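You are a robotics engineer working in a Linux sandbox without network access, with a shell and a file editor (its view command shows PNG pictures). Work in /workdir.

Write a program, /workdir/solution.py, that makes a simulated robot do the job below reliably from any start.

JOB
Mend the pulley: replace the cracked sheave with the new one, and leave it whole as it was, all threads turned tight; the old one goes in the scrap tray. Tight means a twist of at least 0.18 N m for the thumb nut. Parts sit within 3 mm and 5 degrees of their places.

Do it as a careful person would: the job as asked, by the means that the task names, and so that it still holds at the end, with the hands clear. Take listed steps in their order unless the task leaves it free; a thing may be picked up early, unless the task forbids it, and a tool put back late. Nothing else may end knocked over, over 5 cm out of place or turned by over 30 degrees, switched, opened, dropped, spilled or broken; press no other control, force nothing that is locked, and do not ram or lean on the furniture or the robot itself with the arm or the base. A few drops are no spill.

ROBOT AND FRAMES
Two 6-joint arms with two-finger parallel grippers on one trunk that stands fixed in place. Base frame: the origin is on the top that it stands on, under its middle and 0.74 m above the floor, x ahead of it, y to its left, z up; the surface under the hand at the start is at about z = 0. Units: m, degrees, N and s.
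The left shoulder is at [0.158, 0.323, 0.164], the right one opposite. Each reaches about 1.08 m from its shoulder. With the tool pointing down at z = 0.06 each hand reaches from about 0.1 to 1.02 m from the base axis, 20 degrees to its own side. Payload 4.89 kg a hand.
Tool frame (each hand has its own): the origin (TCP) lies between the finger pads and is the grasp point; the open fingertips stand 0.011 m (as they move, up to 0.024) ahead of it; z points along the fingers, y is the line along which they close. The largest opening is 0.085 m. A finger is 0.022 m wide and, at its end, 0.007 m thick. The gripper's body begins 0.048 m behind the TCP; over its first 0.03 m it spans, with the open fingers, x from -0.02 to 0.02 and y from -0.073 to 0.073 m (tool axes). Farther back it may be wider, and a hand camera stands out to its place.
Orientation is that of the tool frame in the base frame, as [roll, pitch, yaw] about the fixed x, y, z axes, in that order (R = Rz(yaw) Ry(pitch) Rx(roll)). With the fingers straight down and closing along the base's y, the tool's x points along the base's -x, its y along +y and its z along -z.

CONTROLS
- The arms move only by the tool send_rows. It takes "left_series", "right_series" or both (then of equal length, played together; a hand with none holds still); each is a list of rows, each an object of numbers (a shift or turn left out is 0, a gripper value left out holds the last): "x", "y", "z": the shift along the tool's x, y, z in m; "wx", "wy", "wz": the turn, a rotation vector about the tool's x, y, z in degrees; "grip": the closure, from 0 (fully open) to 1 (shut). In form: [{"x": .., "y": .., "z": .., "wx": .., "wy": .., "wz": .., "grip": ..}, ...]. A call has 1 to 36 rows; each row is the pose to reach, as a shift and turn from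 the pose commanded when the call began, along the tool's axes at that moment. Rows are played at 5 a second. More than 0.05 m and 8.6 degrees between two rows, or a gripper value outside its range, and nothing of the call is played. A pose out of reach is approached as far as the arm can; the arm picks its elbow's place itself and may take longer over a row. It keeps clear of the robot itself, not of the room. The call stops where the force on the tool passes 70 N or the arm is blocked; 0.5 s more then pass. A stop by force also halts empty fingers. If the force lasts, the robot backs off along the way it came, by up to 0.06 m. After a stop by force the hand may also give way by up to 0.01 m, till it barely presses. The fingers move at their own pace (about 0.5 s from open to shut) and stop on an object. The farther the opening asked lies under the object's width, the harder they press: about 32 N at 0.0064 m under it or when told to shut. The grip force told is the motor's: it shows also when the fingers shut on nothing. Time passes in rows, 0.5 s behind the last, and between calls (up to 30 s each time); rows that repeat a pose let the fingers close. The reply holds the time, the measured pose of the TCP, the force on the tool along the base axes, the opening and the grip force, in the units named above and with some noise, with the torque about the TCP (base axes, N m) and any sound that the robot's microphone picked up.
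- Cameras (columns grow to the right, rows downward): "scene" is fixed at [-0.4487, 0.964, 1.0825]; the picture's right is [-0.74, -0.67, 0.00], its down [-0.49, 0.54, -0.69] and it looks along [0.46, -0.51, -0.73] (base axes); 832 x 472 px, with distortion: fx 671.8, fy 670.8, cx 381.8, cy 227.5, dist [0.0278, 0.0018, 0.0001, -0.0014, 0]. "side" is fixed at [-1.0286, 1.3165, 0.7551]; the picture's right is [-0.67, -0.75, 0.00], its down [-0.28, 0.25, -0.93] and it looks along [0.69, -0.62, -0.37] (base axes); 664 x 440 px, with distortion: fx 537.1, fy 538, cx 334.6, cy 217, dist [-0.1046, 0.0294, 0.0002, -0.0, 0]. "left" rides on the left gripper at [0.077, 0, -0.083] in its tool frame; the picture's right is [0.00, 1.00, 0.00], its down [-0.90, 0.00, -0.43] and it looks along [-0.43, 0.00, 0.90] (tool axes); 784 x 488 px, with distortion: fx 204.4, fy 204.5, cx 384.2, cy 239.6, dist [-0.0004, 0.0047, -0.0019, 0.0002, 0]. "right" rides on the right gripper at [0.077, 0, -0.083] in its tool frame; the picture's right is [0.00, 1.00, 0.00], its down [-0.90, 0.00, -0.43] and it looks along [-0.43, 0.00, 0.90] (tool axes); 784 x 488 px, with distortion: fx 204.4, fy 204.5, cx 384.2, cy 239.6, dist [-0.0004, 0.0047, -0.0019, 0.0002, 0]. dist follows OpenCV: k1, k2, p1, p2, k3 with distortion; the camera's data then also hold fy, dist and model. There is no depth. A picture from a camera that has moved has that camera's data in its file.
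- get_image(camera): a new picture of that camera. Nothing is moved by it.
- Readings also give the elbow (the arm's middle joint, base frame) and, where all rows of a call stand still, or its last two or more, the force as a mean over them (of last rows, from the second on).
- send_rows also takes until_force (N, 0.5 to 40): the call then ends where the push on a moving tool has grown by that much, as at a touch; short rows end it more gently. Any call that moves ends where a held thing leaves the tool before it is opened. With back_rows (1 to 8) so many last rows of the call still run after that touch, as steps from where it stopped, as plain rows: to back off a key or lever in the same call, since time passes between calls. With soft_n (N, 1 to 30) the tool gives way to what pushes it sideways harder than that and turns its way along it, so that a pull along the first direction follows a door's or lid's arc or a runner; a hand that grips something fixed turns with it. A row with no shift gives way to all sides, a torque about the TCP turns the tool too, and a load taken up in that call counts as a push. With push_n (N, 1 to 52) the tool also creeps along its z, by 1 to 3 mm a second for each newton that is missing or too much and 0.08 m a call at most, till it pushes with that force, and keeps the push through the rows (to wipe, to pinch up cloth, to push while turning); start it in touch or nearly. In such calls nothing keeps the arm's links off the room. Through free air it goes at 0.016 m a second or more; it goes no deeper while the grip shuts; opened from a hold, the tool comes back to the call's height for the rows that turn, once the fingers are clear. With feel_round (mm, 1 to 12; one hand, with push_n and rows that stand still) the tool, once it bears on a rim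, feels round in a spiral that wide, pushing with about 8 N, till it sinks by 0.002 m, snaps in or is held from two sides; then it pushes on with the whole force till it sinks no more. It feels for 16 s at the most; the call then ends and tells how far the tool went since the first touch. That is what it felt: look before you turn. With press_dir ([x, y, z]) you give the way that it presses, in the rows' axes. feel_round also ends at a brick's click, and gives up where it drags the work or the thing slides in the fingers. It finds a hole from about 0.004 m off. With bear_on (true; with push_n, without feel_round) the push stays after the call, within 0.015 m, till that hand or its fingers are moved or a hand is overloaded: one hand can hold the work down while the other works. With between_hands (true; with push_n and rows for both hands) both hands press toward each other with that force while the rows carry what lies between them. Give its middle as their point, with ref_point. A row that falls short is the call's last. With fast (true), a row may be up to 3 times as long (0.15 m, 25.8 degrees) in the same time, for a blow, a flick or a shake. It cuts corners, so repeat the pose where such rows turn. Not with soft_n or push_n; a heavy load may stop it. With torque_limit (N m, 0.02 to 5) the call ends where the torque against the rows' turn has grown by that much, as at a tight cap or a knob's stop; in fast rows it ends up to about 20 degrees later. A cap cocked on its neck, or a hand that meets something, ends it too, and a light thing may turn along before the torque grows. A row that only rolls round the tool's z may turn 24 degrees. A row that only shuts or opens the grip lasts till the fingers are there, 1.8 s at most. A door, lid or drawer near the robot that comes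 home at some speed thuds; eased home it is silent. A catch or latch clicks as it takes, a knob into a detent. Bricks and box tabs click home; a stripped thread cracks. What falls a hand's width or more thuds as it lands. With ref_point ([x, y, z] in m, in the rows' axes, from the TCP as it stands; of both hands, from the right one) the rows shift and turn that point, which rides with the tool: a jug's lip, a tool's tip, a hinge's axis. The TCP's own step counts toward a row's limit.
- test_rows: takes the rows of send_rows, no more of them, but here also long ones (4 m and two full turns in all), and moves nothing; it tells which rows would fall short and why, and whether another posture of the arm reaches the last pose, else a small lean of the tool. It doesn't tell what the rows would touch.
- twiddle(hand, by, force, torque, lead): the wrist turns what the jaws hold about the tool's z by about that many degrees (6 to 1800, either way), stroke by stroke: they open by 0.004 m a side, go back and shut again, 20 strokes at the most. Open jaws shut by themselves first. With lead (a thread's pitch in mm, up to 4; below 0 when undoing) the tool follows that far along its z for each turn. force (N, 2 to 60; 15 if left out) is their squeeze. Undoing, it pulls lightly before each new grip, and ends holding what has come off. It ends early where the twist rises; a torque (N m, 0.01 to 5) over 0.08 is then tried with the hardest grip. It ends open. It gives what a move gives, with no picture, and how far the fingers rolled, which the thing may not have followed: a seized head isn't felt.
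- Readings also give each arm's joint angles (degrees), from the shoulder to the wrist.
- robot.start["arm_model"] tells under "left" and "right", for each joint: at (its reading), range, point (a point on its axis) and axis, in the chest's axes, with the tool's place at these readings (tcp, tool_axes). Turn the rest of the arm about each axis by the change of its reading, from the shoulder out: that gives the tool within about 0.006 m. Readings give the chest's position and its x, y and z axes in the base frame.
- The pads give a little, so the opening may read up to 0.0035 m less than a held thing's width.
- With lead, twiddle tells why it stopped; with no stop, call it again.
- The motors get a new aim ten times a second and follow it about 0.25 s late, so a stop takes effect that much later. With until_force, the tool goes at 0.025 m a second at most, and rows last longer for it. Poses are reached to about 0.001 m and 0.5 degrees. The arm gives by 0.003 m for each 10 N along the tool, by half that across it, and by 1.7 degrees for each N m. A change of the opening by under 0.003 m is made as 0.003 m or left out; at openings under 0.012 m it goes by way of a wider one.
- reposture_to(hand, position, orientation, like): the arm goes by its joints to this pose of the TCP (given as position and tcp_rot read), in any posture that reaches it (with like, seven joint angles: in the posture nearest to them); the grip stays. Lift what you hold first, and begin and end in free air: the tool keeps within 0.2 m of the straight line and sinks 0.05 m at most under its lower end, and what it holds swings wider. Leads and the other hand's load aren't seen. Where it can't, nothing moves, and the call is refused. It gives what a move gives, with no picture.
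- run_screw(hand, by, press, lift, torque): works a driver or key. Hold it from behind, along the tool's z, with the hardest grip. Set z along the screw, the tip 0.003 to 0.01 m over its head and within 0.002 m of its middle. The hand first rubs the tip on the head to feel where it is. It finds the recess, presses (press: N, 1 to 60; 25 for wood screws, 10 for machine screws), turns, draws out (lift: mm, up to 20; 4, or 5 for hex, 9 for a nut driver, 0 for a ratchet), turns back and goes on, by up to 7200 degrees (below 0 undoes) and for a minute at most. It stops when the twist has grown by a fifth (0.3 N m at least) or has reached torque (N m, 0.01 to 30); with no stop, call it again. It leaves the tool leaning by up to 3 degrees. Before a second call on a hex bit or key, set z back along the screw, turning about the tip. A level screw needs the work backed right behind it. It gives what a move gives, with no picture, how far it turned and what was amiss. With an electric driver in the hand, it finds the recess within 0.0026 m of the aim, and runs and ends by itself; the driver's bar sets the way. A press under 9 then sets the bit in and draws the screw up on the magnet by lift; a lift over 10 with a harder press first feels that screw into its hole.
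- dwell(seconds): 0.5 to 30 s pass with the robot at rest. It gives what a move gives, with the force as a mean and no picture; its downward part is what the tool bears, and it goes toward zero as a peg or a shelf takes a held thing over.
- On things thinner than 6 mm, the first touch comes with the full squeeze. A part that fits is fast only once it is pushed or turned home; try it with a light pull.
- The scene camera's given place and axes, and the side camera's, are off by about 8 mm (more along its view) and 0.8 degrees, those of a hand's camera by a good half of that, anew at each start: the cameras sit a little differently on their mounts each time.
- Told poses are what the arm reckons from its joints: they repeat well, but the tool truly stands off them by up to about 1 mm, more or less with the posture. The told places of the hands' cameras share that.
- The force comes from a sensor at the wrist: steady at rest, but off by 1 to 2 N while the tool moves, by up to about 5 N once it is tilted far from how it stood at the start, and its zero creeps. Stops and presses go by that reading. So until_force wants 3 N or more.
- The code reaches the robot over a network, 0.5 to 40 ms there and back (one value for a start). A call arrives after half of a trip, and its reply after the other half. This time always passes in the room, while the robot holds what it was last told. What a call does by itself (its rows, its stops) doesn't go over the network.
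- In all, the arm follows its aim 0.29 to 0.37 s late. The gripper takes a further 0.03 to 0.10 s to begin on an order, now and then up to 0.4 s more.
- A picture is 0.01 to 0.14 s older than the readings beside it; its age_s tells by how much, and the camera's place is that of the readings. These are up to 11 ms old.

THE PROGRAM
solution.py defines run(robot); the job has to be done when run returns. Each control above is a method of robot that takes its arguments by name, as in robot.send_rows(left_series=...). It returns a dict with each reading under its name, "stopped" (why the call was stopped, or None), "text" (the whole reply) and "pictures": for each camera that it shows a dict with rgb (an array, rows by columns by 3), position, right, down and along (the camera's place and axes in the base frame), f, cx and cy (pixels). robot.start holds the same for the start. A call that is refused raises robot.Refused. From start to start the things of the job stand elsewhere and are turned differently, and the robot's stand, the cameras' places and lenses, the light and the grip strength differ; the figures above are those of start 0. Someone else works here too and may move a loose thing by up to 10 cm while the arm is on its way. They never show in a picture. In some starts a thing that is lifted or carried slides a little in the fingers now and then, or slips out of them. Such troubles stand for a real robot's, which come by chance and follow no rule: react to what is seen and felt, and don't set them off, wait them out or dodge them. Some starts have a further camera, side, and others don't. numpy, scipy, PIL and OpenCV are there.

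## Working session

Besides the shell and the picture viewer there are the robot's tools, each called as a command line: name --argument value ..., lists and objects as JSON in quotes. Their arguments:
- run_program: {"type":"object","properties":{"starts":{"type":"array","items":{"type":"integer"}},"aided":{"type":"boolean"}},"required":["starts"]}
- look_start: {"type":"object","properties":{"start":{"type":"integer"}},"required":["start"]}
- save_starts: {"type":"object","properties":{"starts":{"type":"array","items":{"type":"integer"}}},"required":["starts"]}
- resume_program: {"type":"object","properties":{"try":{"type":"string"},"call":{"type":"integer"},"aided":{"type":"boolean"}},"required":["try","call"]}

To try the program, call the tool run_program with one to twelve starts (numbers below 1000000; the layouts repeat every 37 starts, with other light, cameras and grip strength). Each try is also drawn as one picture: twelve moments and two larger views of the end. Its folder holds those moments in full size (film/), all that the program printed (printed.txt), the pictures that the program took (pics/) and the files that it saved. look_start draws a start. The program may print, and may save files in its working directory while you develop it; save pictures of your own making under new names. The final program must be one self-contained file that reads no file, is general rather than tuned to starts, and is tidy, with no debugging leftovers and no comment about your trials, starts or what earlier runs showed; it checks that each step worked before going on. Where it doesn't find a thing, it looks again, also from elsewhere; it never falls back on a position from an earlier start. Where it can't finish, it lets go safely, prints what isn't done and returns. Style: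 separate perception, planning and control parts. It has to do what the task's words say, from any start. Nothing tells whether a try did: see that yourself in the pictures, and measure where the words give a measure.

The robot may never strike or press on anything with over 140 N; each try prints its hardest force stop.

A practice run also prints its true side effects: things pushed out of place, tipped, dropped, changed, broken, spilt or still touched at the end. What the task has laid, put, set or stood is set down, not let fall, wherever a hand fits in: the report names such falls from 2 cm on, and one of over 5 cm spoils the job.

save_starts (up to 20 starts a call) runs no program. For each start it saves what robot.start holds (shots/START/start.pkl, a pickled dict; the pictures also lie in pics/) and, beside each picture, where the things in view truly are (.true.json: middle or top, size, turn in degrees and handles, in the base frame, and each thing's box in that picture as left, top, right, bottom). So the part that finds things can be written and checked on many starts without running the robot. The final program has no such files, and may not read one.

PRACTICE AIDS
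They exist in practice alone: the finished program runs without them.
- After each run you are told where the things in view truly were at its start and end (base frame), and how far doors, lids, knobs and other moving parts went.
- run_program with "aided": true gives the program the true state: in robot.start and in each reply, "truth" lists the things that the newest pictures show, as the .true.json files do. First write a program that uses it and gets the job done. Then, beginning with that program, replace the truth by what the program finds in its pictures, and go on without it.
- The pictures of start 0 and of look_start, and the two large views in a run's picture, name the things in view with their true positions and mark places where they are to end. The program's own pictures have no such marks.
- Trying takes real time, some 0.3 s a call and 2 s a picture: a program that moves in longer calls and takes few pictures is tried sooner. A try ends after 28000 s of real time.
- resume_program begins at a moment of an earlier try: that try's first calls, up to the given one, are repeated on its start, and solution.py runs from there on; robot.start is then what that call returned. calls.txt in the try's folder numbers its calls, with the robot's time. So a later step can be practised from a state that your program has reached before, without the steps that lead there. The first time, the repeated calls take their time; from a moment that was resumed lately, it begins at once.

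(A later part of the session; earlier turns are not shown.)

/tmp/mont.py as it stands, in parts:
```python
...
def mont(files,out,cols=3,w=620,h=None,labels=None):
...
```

View /tmp/v/a.png

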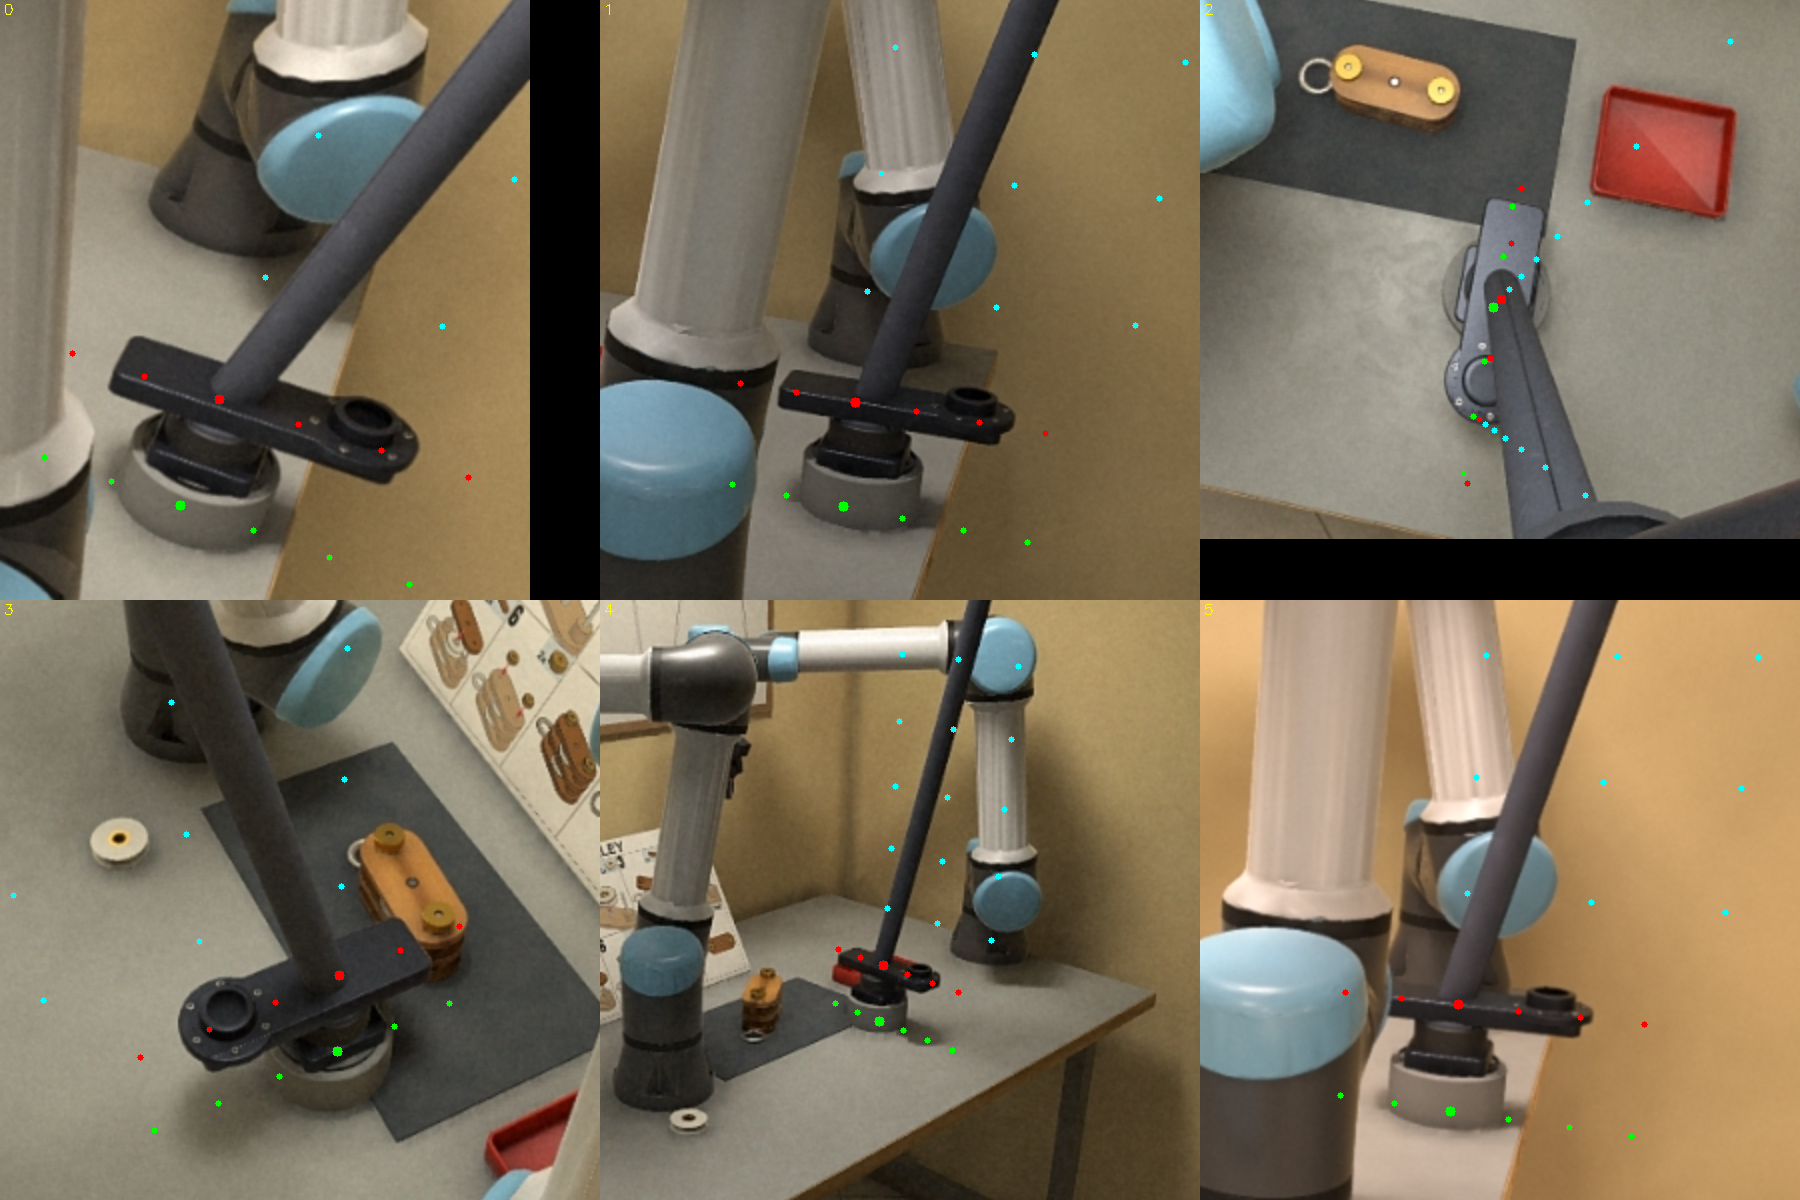

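```bash
cd /workdir; cat > /tmp/fk2.py <<'E'
import pickle,numpy as np
from scipy.spatial.transform import Rotation as Ro
np.set_printoptions(precision=2,suppress=True,linewidth=200)
A=np.array([-0.4305,0,0.9026]);A/=np.linalg.norm(A);M=np.stack([[0,1,0],np.cross(A,[0,1,0]),A],1)
for run in('003_start4','007_start10'):
    log=pickle.load(open(f'/workdir/runs/{run}/log.pkl','rb'))
    n=0
    for tag,r in log:
        if 'right_position' in r: last=r
        elif 'right' in r['pictures']:
            p=r['pictures']['right'];R=Ro.from_euler('xyz',last['right_tcp_rot'],degrees=True).as_matrix()
            Rc=np.stack([p['right'],p['down'],p['along']],1); Rt=Rc@M.T
            n+=1
            if n<16: print(np.array(last['right_position'])*1000,last['right_tcp_rot'][2],'base diff mm',1000*(p['position']-Rt@[0.077,0,-0.0824]-last['right_position']),'rot',Ro.from_matrix(Rt@R.T).as_rotvec(degrees=True),p['age_s'])
E
python3 /tmp/fk2.py
```

```text
[315.9 149.9 299.7] -180.0 base diff mm [0.76 0.38 0.06] rot [0.07 0.13 0.02] 0.023
[315.6 149.9 200.6] -180.0 base diff mm [ 0.51  0.5  -0.09] rot [0.03 0.06 0.03] 0.035
[316.1 150.2 119.1] -180.0 base diff mm [ 0.8  0.7 -0. ] rot [0.04 0.07 0.03] 0.046
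[316.  150.3 120. ] -135.0 base diff mm [1.01 0.62 0.16] rot [ 0.08  0.12 -0.04] 0.034
[316.  150.3 119.9] -97.9 base diff mm [0.54 0.58 0.17] rot [ 0.06  0.07 -0.  ] 0.045
[316.2 149.9  95.5] -97.9 base diff mm [0.78 0.25 0.35] rot [ 0.05  0.08 -0.04] 0.023
[316.1 149.5 120.2] 134.9 base diff mm [0.64 0.24 0.04] rot [0.05 0.09 0.02] 0.042
[315.9 150.3 119.9] 81.9 base diff mm [ 0.45  0.29 -0.18] rot [ 0.05  0.12 -0.04] 0.029
[376.2 149.4 110. ] 171.9 base diff mm [ 0.82  0.27 -0.4 ] rot [-0.01  0.13 -0.02] 0.043
[296.  149.9 110. ] 172.3 base diff mm [ 0.47  0.49 -0.4 ] rot [ 0.01  0.12 -0.01] 0.031
[295.1 150.4 110. ] 172.1 base diff mm [ 1.14  0.46 -0.4 ] rot [0.01 0.14 0.04] 0.041
[299.2 117.9 299.8] -179.9 base diff mm [-0.84 -0.69  0.05] rot [-0.09  0.03 -0.03] 0.094
[299.1 117.9 129.8] -74.0 base diff mm [-0.67 -0.6  -0.16] rot [-0.08  0.04  0.06] 0.123
[337.4 128.7 115.1] -163.8 base diff mm [-0.41 -0.71  0.14] rot [-0.02  0.04  0.04] 0.117
[312.   74.1 114.9] -130.9 base diff mm [-0.82 -0.72  0.04] rot [-0.13 -0.01 -0.06] 0.103
[200.2 -20.3  69.8] -179.9 base diff mm [-1.03 -0.65  0.27] rot [-0.1  -0.05  0.04] 0.11
[285.5 161.7 115.1] -123.4 base diff mm [-0.58 -0.43 -0.12] rot [-0.1   0.06  0.04] 0.104
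[239.9 -20.1  70.4] -179.8 base diff mm [-0.68 -0.54  0.03] rot [-0.02  0.06  0.05] 0.113
[298.8 117.7 129.8] -74.3 base diff mm [-0.51 -0.18  0.07] rot [-0.08  0.02  0.04] 0.104
[337.9 128.9 114.6] -164.1 base diff mm [-0.76 -0.48  0.15] rot [-0.03  0.08  0.03] 0.121
[299.  117.9  72.4] -74.2 base diff mm [-1.08 -0.55 -0.13] rot [-0.09  0.05 -0.  ] 0.119
[299.  118.   99.9] -74.2 base diff mm [-0.84 -0.47  0.36] rot [-0.1  -0.04  0.01] 0.109
[190.9  99.8  90.2] -90.1 base diff mm [-0.52 -0.42 -0.09] rot [-0.09  0.   -0.  ] 0.111
[300.4 117.3 128.9] -74.1 base diff mm [-0.71 -0.34  0.  ] rot [-0.09  0.05  0.  ] 0.105
[338.2 128.6 114.4] -164.1 base diff mm [-0.56 -0.53 -0.11] rot [-0.08 -0.01 -0.  ] 0.099
[299.5 117.7  57.6] -74.2 base diff mm [-0.82 -0.55  0.03] rot [-0.1   0.03  0.04] 0.104
```

```bash
cd /workdir; ls; ls dev runs; cat dev/xlib.py; cat /tmp/mont.py; cat /tmp/list.py
```

```text
dev
pics
runs
shots
solution.py
start0
dev:
e1.py
e2.py
e3.py
e4.py
e5.py
xlib.py

runs:
003_start4
004_start4
005_start4
006_start10
006_start11
006_start4
007_start10
007_start11
007_start4
import numpy as np, pickle, json, time, os
import cv2
from scipy.spatial.transform import Rotation as Ro
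np.set_printoptions(precision=4,suppress=True,linewidth=200)
def rz(d): return Ro.from_euler('z',d,degrees=True).as_matrix()
def ry(d): return Ro.from_euler('y',d,degrees=True).as_matrix()
def rx(d): return Ro.from_euler('x',d,degrees=True).as_matrix()
DOWN=np.diag([-1.,1,-1])
def down(yaw,tilt=0): return rz(yaw)@DOWN@ry(tilt)
class X:
    def __init__(s,robot):
        s.r=robot; s.last=robot.start; s.log=[]; s.n=0
        s.cmd={h:s.pose(h) for h in('left','right')}
    def pose(s,h):
        return np.array(s.last[h+'_position']),Ro.from_euler('xyz',s.last[h+'_tcp_rot'],degrees=True).as_matrix()
    def take(s,rep,tag=''):
        if 'right_position' in rep: s.last=rep
        s.log.append((tag,rep)); return rep
    def err(s,h):
        p,R=s.pose(h);pc,Rc=s.cmd[h]
        return np.round((p-pc)*1000,1),np.round(Ro.from_matrix(R@Rc.T).as_rotvec(degrees=True),1)
    def show(s,h='right',tag=''):
        l=s.last
        print(tag,l['time_s'],l[h+'_position'],'e',*s.err(h),'F',l.get(h+'_mean force',l[h+'_contact_force']),'T',l[h+'_ft_torque'],'op',l[h+'_opening'],'q7',l[h+'_joint angles'][6],l['stopped'] or '',[ (k,v) for k,v in l.items() if k not in s.r.start and 'mean' not in k and 'allow' not in k and 'stopped' not in k] or '')
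    def send(s,h,rows,**k):
        rows=[{a:float(b) for a,b in r.items()} for r in rows]
        rep=s.take(s.r.send_rows(**{h+'_series':rows},**k),'move')
        p,R=s.cmd[h]; r=rows[-1]
        s.cmd[h]=(p+R@np.array([r.get(a,0) for a in 'xyz']),R@Ro.from_rotvec([r.get('w'+a,0) for a in 'xyz'],degrees=True).as_matrix())
        if rep['stopped']: s.cmd[h]=s.pose(h)
        return rep
    def rows(s,h,p,R,step=0.03,ang=8,grip=None,n=None):
        p0,R0=s.cmd[h]
        if p is None:p=p0
        if R is None:R=R0
        d=R0.T@(np.array(p)-p0); w=Ro.from_matrix(R0.T@R).as_rotvec(degrees=True)
        n=n or int(max(1,np.ceil(np.linalg.norm(d)/step),np.ceil(np.linalg.norm(w)/ang)))
        out=[]
        for i in range(1,n+1):
            a=d*i/n;b=w*i/n
            r=dict(x=a[0],y=a[1],z=a[2],wx=b[0],wy=b[1],wz=b[2])
            if grip is not None:r['grip']=float(grip)
            out.append(r)
        return out
    def move(s,h,p=None,R=None,step=0.04,ang=8,grip=None,hold=0,**k):
        while True:
            rows=s.rows(h,p,R,step,ang,grip)
            part=rows[:32]
            if len(rows)<=32: part=part+[part[-1]]*hold
            rep=s.send(h,part,**k)
            if rep['stopped']: print('STOP',rep['stopped'])
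            if len(rows)<=32 or rep['stopped']: return rep
    def roll(s,h,deg,z=0,**k):
        n=int(np.ceil(abs(deg)/23.5))
        return s.send(h,[{'wz':deg*(i+1)/n,'z':z*(i+1)/n} for i in range(n)],**k)
    def grip(s,h,g):
        return s.send(h,[{'grip':float(g)}])
    def pic(s,c,tag=''):
        return s.take(s.r.get_image(camera=c),'pic '+tag)
    def save(s,name='log.pkl'):
        pickle.dump(s.log,open(name,'wb'))
def truth(rep,name):
    return [t for t in things(rep) if t['name']==name]
def things(rep):
    t=rep.get('truth',[])
    return t['things'] if isinstance(t,dict) else t
def tr(x,cam='right',names=('pulley shell','thumb nut')):
    rep=x.pic(cam)
    print('    ',[(t['name'][:5],t['centre'],t['yaw'],t['tilt']) for t in things(rep) if t['name'] in names])
    return rep
import sys,cv2,numpy as np
def mont(files,out,cols=3,w=620,h=None,labels=None):
    ims=[]
    for i,f in enumerate(files):
        im=cv2.imread(f) if isinstance(f,str) else f
        s=w/im.shape[1]
        im=cv2.resize(im,None,fx=s,fy=s,interpolation=cv2.INTER_AREA if s<1 else cv2.INTER_CUBIC)
        lab=labels[i] if labels else (f if isinstance(f,str) else str(i))
        cv2.putText(im,lab[-30:],(3,14),0,0.5,(0,255,255),1)
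        ims.append(im)
    H=max(i.shape[0] for i in ims)
    rows=(len(ims)+cols-1)//cols
    M=np.zeros((rows*H,cols*w,3),np.uint8)
    for k,im in enumerate(ims):
        M[k//cols*H:k//cols*H+im.shape[0],k%cols*w:k%cols*w+min(w,im.shape[1])]=im[:,:w]
    cv2.imwrite(out,M)
if __name__=='__main__':
    mont(sys.argv[4:],sys.argv[1],int(sys.argv[2]),int(sys.argv[3]))
import json,glob,pickle,os
import numpy as np
for i in range(40):
    d=f'shots/{i}'
    if not os.path.exists(d): continue
    s=pickle.load(open(d+'/start.pkl','rb'))
    th={}
    for f in glob.glob(d+'/pics/*.true.json'):
        for t in json.load(open(f))['things']:
            th[(t['name'],tuple(t.get('centre',t.get('top'))))]=t
    print('==',i,list(s['pictures']), 'L',s['left_position'],'R',s['right_position'], 'sh',s['arm_model']['left']['point'][0],s['arm_model']['right']['point'][0], s['chest position'], 'cam',s['pictures']['scene']['position'])
    for k,t in sorted(th.items()):
        if k[0] in('thumb nut',): continue
        print('   ',k[0],k[1],t['size'],t['yaw'])
```

```bash
cd /workdir; cat dev/e5.py; python3 /tmp/list.py | head -80
```

```text
import sys,io,contextlib
def tip(w):
    y=37.5-(85-w*1000)/2
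    return 0.0105+(np.sqrt(57.1**2-y*y)-43.0)/1000
def G(w): return 1-w/0.085
def V(*a): return np.array(a,float)
def run(robot):
    with open('detail.txt','w') as f, contextlib.redirect_stdout(f):
        x=X(robot)
        try: body(robot,x)
        finally: x.save()
def body(robot,x):
    H='right'
    c=np.array(truth(robot.start,'outer cheek')[0]['centre'])[:2]; yaw=truth(robot.start,'outer cheek')[0]['yaw']
    n=sorted([np.array(t['centre'][:2]) for t in truth(robot.start,'thumb nut')],key=lambda v:v[1])
    c=(n[0]+n[1])/2
    new=[t for t in truth(robot.start,'sheave') if t['centre'][2]<0.01][0]['centre']
    Y=yaw+180
    ALL=('pulley shell','thumb nut','sheave','cracked sheave','middle plate','outer cheek')
    def go(xy,z,yw=None,**k): return x.move(H,[xy[0],xy[1],z],None if yw is None else down(yw),**k)
    def up(z,**k): return go(x.cmd[H][0],z,**k)
    def look(tag): 
        x.send(H,[{}]); print('look',tag,len(x.log)); return tr(x,names=ALL)
    def views(tag):
        go(c,0.13,Y,grip=0); look(tag+' along')
        go(c+0.04*V(np.cos(np.radians(Y-90)),np.sin(np.radians(Y-90))),0.115,Y-90); look(tag+' across')
        go(c,0.13,Y)
    x.move('left',[0.25,0.7,0.35])
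    go(c,0.30,0); look('top')
    views('whole')
    spots=[V(0.2,-0.02),V(0.24,-0.02)]
    for p,s in zip(n,spots):
        go(p,0.12,0,grip=0.55)
        x.roll(H,160-x.last['right_joint angles'][6])
        up(0.0865,step=0.012)
        for k in range(7):
            x.grip(H,1); x.roll(H,-320,z=-0.00089)
            if k<6: x.grip(H,0.58); x.roll(H,320,fast=True)
        x.send(H,[{'z':-0.002}]*4); x.show(tag='pull')
        up(0.115,step=0.01); x.roll(H,160); look('nut held')
        go(s,0.115,0); up(0.04); up(0.0285,step=0.003,until_force=4); x.show(tag='nut down'); x.grip(H,0.5); up(0.07); look('nut parked'); up(0.13)
    views('no nuts')
    def pick(xy,zb,w,yw,tag):
        go(xy,max(zb+0.06,0.11),yw,grip=G(w+0.018)); up(zb+0.0015+tip(w),step=0.015,hold=1); look(tag+' before'); x.grip(H,1); x.show(tag=tag); 
        up(0.075+0.006+tip(w),step=0.008,hold=2); x.show(tag=tag+' lifted'); look(tag+' held')
    def park(xy,zb,w,yw,tag):
        go(xy,0.105,yw); up(zb+0.01+tip(w)); up(zb-0.001+tip(w),step=0.0015,until_force=4); x.show(tag=tag+' down'); x.grip(H,G(w+0.018)); up(0.09,grip=0); look(tag+' parked'); up(0.13)
    P={'cheek':V(0.19,0.10),'sheave':V(0.37,0.0),'middle':V(0.45,-0.15)}
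    pick(c,0.051,0.056,Y,'cheek'); park(P['cheek'],0,0.056,90,'cheek'); views('no cheek')
    pick(c,0.036,0.052,Y,'upper'); park(P['sheave'],0,0.052,90,'upper'); views('no upper')
    pick(c,0.027,0.056,Y,'middle'); park(P['middle'],0,0.056,90,'middle'); views('no middle')
    pick(c,0.012,0.052,Y,'old'); park(V(0.317,-0.14),0.004,0.052,90,'old'); views('bare')
    go(c,0.30,0); look('top'); x.pic('scene'); x.pic('side')
== 0 ['scene', 'right', 'left', 'side'] L [0.4504, 0.6243, 0.3432] R [0.3871, 0.0305, 0.326] sh [0.06, 0.42, 0.0] [0.06, -0.42, 0.0] [-0.0001, -0.0001, 0.164] cam [-0.4487  0.964   1.0825]
    leaflet (0.396, 0.212, 0.133) [0.42, 0.193, 0.265] -89.0
    middle plate (0.132, 0.142, 0.039) [0.128, 0.056, 0.024] -55.0
    outer cheek (0.132, 0.142, 0.055) [0.128, 0.056, 0.009] -55.0
    pulley shell (0.12, 0.159, 0.037) [0.169, 0.056, 0.069] -55.0
    scrap (0.117, -0.14, 0.004) [0.124, 0.104] -90.0
    sheave (-0.051, 0.469, 0.007) [0.052, 0.052, 0.014] 10.0
== 1 ['scene', 'right', 'left', 'side'] L [0.4461, 0.4286, 0.2826] R [0.4712, -0.0577, 0.2935] sh [0.06, 0.42, 0.0] [0.06, -0.42, 0.0] [-0.0001, 0.0001, 0.164] cam [-0.2262 -0.4284  0.7909]
    leaflet (0.386, 0.199, 0.133) [0.42, 0.193, 0.265] -93.0
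    middle plate (0.12, 0.081, 0.039) [0.128, 0.056, 0.024] -94.0
    outer cheek (0.12, 0.081, 0.055) [0.128, 0.056, 0.009] -94.0
    pulley shell (0.121, 0.102, 0.037) [0.169, 0.056, 0.069] -94.0
    sheave (-0.072, 0.277, 0.007) [0.052, 0.052, 0.014] 116.0
== 2 ['scene', 'right', 'left', 'side'] L [0.4887, 0.2757, 0.3166] R [0.548, -0.1202, 0.3528] sh [0.06, 0.42, 0.0] [0.06, -0.42, 0.0] [0.0001, 0.0001, 0.164] cam [0.4865 1.0153 0.7568]
    cracked sheave (0.253, 0.09, 0.019) [0.052, 0.052, 0.014] -108.0
    leaflet (0.534, 0.131, 0.133) [0.42, 0.193, 0.265] -91.0
    middle plate (0.253, 0.09, 0.039) [0.128, 0.056, 0.024] -108.0
    outer cheek (0.253, 0.09, 0.055) [0.128, 0.056, 0.009] -108.0
    pulley shell (0.259, 0.11, 0.037) [0.169, 0.056, 0.069] -108.0
    scrap (0.267, -0.14, 0.004) [0.124, 0.104] -90.0
    scrap tray (0.267, -0.14, 0.015) [0.13, 0.11, 0.03] -90.0
    sheave (0.079, 0.196, 0.007) [0.052, 0.052, 0.014] 67.0
== 3 ['scene', 'right', 'left', 'side'] L [0.5796, 0.464, 0.3093] R [0.4743, 0.018, 0.2619] sh [0.06, 0.42, 0.0] [0.06, -0.42, 0.0] [0.0002, 0.0001, 0.1641] cam [0.1215 0.9619 0.4449]
    cracked sheave (0.309, 0.165, 0.019) [0.052, 0.052, 0.014] -130.0
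    leaflet (0.541, 0.036, 0.133) [0.42, 0.193, 0.265] -95.0
    middle plate (0.309, 0.165, 0.039) [0.128, 0.056, 0.024] -130.0
    outer cheek (0.309, 0.165, 0.055) [0.128, 0.056, 0.009] -130.0
    pulley shell (0.323, 0.181, 0.037) [0.169, 0.056, 0.069] -130.0
    scrap (0.317, -0.14, 0.004) [0.124, 0.104] -90.0
    scrap tray (0.317, -0.14, 0.015) [0.13, 0.11, 0.03] -90.0
    sheave (0.248, 0.43, 0.007) [0.052, 0.052, 0.014] -39.0
    sheave (0.309, 0.165, 0.043) [0.052, 0.052, 0.014] -130.0
== 4 ['scene', 'right', 'left', 'side'] L [0.4998, 0.3633, 0.3328] R [0.5566, -0.0715, 0.2829] sh [0.06, 0.42, 0.0] [0.06, -0.42, 0.0] [0.0002, 0.0, 0.1639] cam [-0.0111  0.9352  0.9723]
    cracked sheave (0.316, 0.15, 0.019) [0.052, 0.052, 0.014] -98.0
    leaflet (0.577, 0.201, 0.133) [0.42, 0.193, 0.265] -90.0
    middle plate (0.316, 0.15, 0.039) [0.128, 0.056, 0.024] -98.0
    outer cheek (0.316, 0.15, 0.055) [0.128, 0.056, 0.009] -98.0
    pulley shell (0.319, 0.17, 0.037) [0.169, 0.056, 0.069] -98.0
    scrap (0.317, -0.14, 0.004) [0.124, 0.104] -90.0
    scrap tray (0.317, -0.14, 0.015) [0.13, 0.11, 0.03] -90.0
    sheave (0.225, 0.416, 0.007) [0.052, 0.052, 0.014] -162.0
    sheave (0.316, 0.15, 0.043) [0.052, 0.052, 0.014] -98.0
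== 5 ['scene', 'right', 'left', 'side'] L [0.4133, 0.4471, 0.2565] R [0.4726, 0.0439, 0.2832] sh [0.06, 0.42, 0.0] [0.06, -0.42, 0.0] [0.0001, -0.0, 0.164] cam [0.608  0.9006 0.446 ]
    cracked sheave (0.329, 0.208, 0.019) [0.052, 0.052, 0.014] -52.0
    leaflet (0.552, 0.222, 0.133) [0.42, 0.193, 0.265] -85.0
    middle plate (0.329, 0.208, 0.039) [0.128, 0.056, 0.024] -52.0
    outer cheek (0.329, 0.208, 0.055) [0.128, 0.056, 0.009] -52.0
    pulley shell (0.317, 0.225, 0.037) [0.169, 0.056, 0.069] -52.0
    scrap (0.317, -0.14, 0.004) [0.124, 0.104] -90.0
    scrap tray (0.317, -0.14, 0.015) [0.13, 0.11, 0.03] -90.0
    sheave (0.2, 0.487, 0.007) [0.052, 0.052, 0.014] 159.0
    sheave (0.329, 0.208, 0.043) [0.052, 0.052, 0.014] -52.0
== 6 ['scene', 'right', 'left', 'side'] L [0.481, 0.5159, 0.3184] R [0.5608, -0.0254, 0.3323] sh [0.06, 0.42, 0.0] [0.06, -0.42, 0.0] [0.0001, -0.0002, 0.1639] cam [-0.1002  0.0141  0.8297]
    cracked sheave (0.238, 0.129, 0.019) [0.052, 0.052, 0.014] -72.0
    leaflet (0.452, 0.018, 0.133) [0.42, 0.193, 0.265] -102.0
    middle plate (0.238, 0.129, 0.039) [0.128, 0.056, 0.024] -72.0
    outer cheek (0.238, 0.129, 0.055) [0.128, 0.056, 0.009] -72.0
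    pulley shell (0.232, 0.148, 0.037) [0.169, 0.056, 0.069] -72.0
    scrap (0.217, -0.14, 0.004) [0.124, 0.104] -90.0
    sheave (0.218, 0.52, 0.007) [0.052, 0.052, 0.014] 130.0
    sheave (0.238, 0.129, 0.043) [0.052, 0.052, 0.014] -72.0
== 7 ['scene', 'right', 'left', 'side'] L [0.4993, 0.2544, 0.2903] R [0.5506, -0.1077, 0.2763] sh [0.06, 0.42, 0.0] [0.06, -0.42, 0.0] [0.0001, 0.0, 0.1641] cam [0.1659 0.9338 0.3489]
    cracked sheave (0.289, 0.075, 0.019) [0.052, 0.052, 0.014] -121.0
    leaflet (0.604, 0.228, 0.133) [0.42, 0.193, 0.265] -91.0
    middle plate (0.289, 0.075, 0.039) [0.128, 0.056, 0.024] -121.0
    outer cheek (0.289, 0.075, 0.055) [0.128, 0.056, 0.009] -121.0
    pulley shell (0.3, 0.093, 0.037) [0.169, 0.056, 0.069] -121.0
    scrap (0.317, -0.14, 0.004) [0.124, 0.104] -90.0
    scrap tray (0.317, -0.14, 0.015) [0.13, 0.11, 0.03] -90.0
    sheave (0.261, 0.428, 0.007) [0.052, 0.052, 0.014] -118.0
    sheave (0.289, 0.075, 0.043) [0.052, 0.052, 0.014] -121.0
== 8 ['scene', 'right', 'left', 'side'] L [0.6381, 0.4135, 0.3402] R [0.5582, -0.0565, 0.3188] sh [0.06, 0.42, 0.0] [0.06, -0.42, 0.0] [0.0002, -0.0001, 0.164] cam [-0.0082  0.7996  0.6768]
    cracked sheave (0.274, 0.102, 0.019) [0.052, 0.052, 0.014] -118.0
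    leaflet (0.568, 0.134, 0.133) [0.42, 0.193, 0.265] -86.0
    middle plate (0.274, 0.102, 0.039) [0.128, 0.056, 0.024] -118.0
    outer cheek (0.274, 0.102, 0.055) [0.128, 0.056, 0.009] -118.0
    pulley shell (0.283, 0.121, 0.037) [0.169, 0.056, 0.069] -118.0
    scrap (0.317, -0.14, 0.004) [0.124, 0.104] -90.0
    scrap tray (0.317, -0.14, 0.015) [0.13, 0.11, 0.03] -90.0
    sheave (0.274, 0.102, 0.043) [0.052, 0.052, 0.014] -118.0Traceback (most recent call last):
  File "/tmp/list.py", line 11, in <module>
    print('==',i,list(s['pictures']), 'L',s['left_position'],'R',s['right_position'], 'sh',s['arm_model']['left']['point'][0],s['arm_model']['right']['point'][0], s['chest position'], 'cam',s['pictures']['scene']['position'])
    ~~~~~^^^^^^^^^^^^^^^^^^^^^^^^^^^^^^^^^^^^^^^^^^^^^^^^^^^^^^^^^^^^^^^^^^^^^^^^^^^^^^^^^^^^^^^^^^^^^^^^^^^^^^^^^^^^^^^^^^^^^^^^^^^^^^^^^^^^^^^^^^^^^^^^^^^^^^^^^^^^^^^^^^^^^^^^^^^^^^^^^^^^^^^^^^^^^^^^^^^^^^^^^^^^^^^^^^^^^^^^
BrokenPipeError: [Errno 32] Broken pipe
```

View /workdir/start0/pics/000_scene.png

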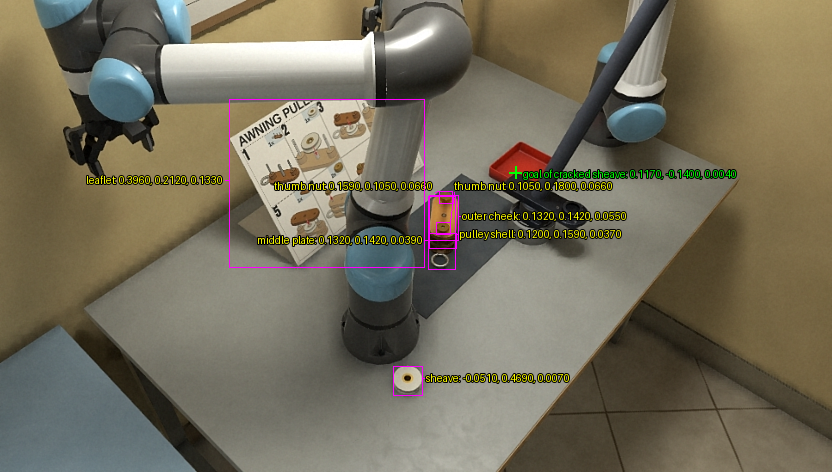

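```bash
cd /workdir; python3 - <<'E'
import pickle
L=pickle.load(open('runs/007_start10/log.pkl','rb'))
for i,(t,r) in enumerate(L):
    if t.startswith('pic'):
        p=list(r['pictures'].values())[0]
        print(i,list(r['pictures']),p['position'],p['along'])
print(L[-3][1].keys(), list(L[-3][1]['pictures'].values())[0].keys())
E
grep look runs/007_start10/detail.txt | tr '\n' ';'
```

```text
3 ['right'] [0.2214 0.1171 0.3823] [ 4.300e-01  7.000e-04 -9.029e-01]
6 ['right'] [0.3197 0.0437 0.2124] [-0.1188  0.4094 -0.9046]
9 ['right'] [0.263  0.1069 0.1977] [ 0.414   0.1155 -0.9029]
44 ['right'] [0.2605 0.0152 0.1972] [ 0.2844  0.3255 -0.9018]
51 ['right'] [ 0.1221 -0.021   0.1524] [ 4.313e-01 -5.000e-04 -9.022e-01]
86 ['right'] [0.2427 0.0969 0.1974] [ 0.2354  0.3602 -0.9027]
93 ['right'] [ 0.1623 -0.0211  0.1529] [ 0.4296  0.0032 -0.903 ]
97 ['right'] [0.3193 0.0437 0.2125] [-0.1182  0.4111 -0.9039]
100 ['right'] [0.2633 0.1075 0.1974] [ 0.4117  0.1158 -0.904 ]
105 ['right'] [0.3185 0.0434 0.1549] [-0.113   0.4127 -0.9039]
109 ['right'] [0.3188 0.0435 0.1828] [-0.1136  0.4136 -0.9034]
116 ['right'] [0.1901 0.0228 0.1729] [ 0.0023  0.4259 -0.9048]
120 ['right'] [0.3214 0.0432 0.2114] [-0.1247  0.4108 -0.9031]
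123 ['right'] [0.2641 0.1068 0.1971] [ 0.4084  0.1199 -0.9049]
128 ['right'] [0.3202 0.0432 0.14  ] [-0.123   0.4128 -0.9024]
132 ['right'] [0.3201 0.0433 0.183 ] [-0.1233  0.4124 -0.9026]
139 ['right'] [ 0.3693 -0.0781  0.1721] [-0.0016  0.4283 -0.9036]
143 ['right'] [0.3198 0.0436 0.2127] [-0.1201  0.4129 -0.9028]
146 ['right'] [0.2636 0.1071 0.1979] [ 0.4117  0.1224 -0.9031]
151 ['right'] [0.3201 0.0433 0.1313] [-0.1197  0.4133 -0.9027]
155 ['right'] [0.3199 0.0435 0.1832] [-0.1194  0.413  -0.9029]
162 ['right'] [ 0.4496 -0.2271  0.1721] [-0.0036  0.4306 -0.9026]
166 ['right'] [0.3193 0.0437 0.2124] [-0.1127  0.413  -0.9038]
169 ['right'] [0.2637 0.108  0.1973] [ 0.4113  0.1162 -0.904 ]
174 ['right'] [0.3198 0.0436 0.1164] [-0.1136  0.4127 -0.9038]
178 ['right'] [0.3198 0.0437 0.1836] [-0.1134  0.4121 -0.9041]
185 ['right'] [ 0.3161 -0.217   0.1722] [ 0.001   0.4259 -0.9047]
189 ['right'] [0.3191 0.0429 0.2133] [-0.1169  0.4154 -0.9021]
192 ['right'] [0.2626 0.1065 0.1982] [ 0.4144  0.1185 -0.9024]
196 ['right'] [0.2213 0.116  0.3834] [ 0.433   0.003  -0.9015]
197 ['scene'] [ 0.0403 -0.2988  0.8977] [ 0.406   0.5418 -0.7359]
198 ['side'] [0.0188 1.2714 0.5239] [ 0.2767 -0.9062 -0.3198]
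dict_keys(['stopped', 'text', 'taken', 'truth', 'pictures']) dict_keys(['position', 'right', 'down', 'along', 'f', 'cx', 'cy', 'fy', 'dist', 'model', 'age_s', 'rgb'])
look top 3;look whole along 6;look whole across 9;look nut held 44;look nut parked 51;look nut held 86;look nut parked 93;look no nuts along 97;look no nuts across 100;look cheek before 105;look cheek held 109;look cheek parked 116;look no cheek along 120;look no cheek across 123;look upper before 128;look upper held 132;look upper parked 139;look no upper along 143;look no upper across 146;look middle before 151;look middle held 155;look middle parked 162;look no middle along 166;look no middle across 169;look old before 174;look old held 178;look old parked 185;look bare along 189;look bare across 192;look top 196;
```

```bash
mkdir -p /tmp/v; cd /workdir; cat > /tmp/ds.py <<'E'
import pickle,cv2,numpy as np,sys
sys.path.insert(0,'/tmp')
from mont import mont
def load(run):
    return pickle.load(open(f'/workdir/runs/{run}/log.pkl','rb'))
def P(L,i): return list(L[i][1]['pictures'].values())[0]
def bgr(p): return np.ascontiguousarray(np.asarray(p['rgb'])[:,:,::-1])
E
python3 - <<'E'
import sys; sys.path.insert(0,'/tmp')
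from ds import *
L=load('007_start10')
ids=[6,9,97,100,120,123,143,146,166,169,189,192]
mont([bgr(P(L,i))[90:370,250:530] for i in ids],'/tmp/v/a.png',4,480,labels=[str(i) for i in ids])
ids=[3,44,51,105,109,116,132,139,155,162,178,185]
mont([bgr(P(L,i)) for i in ids],'/tmp/v/b.png',3,640,labels=[str(i) for i in ids])
E
```

```text
(no output)
```

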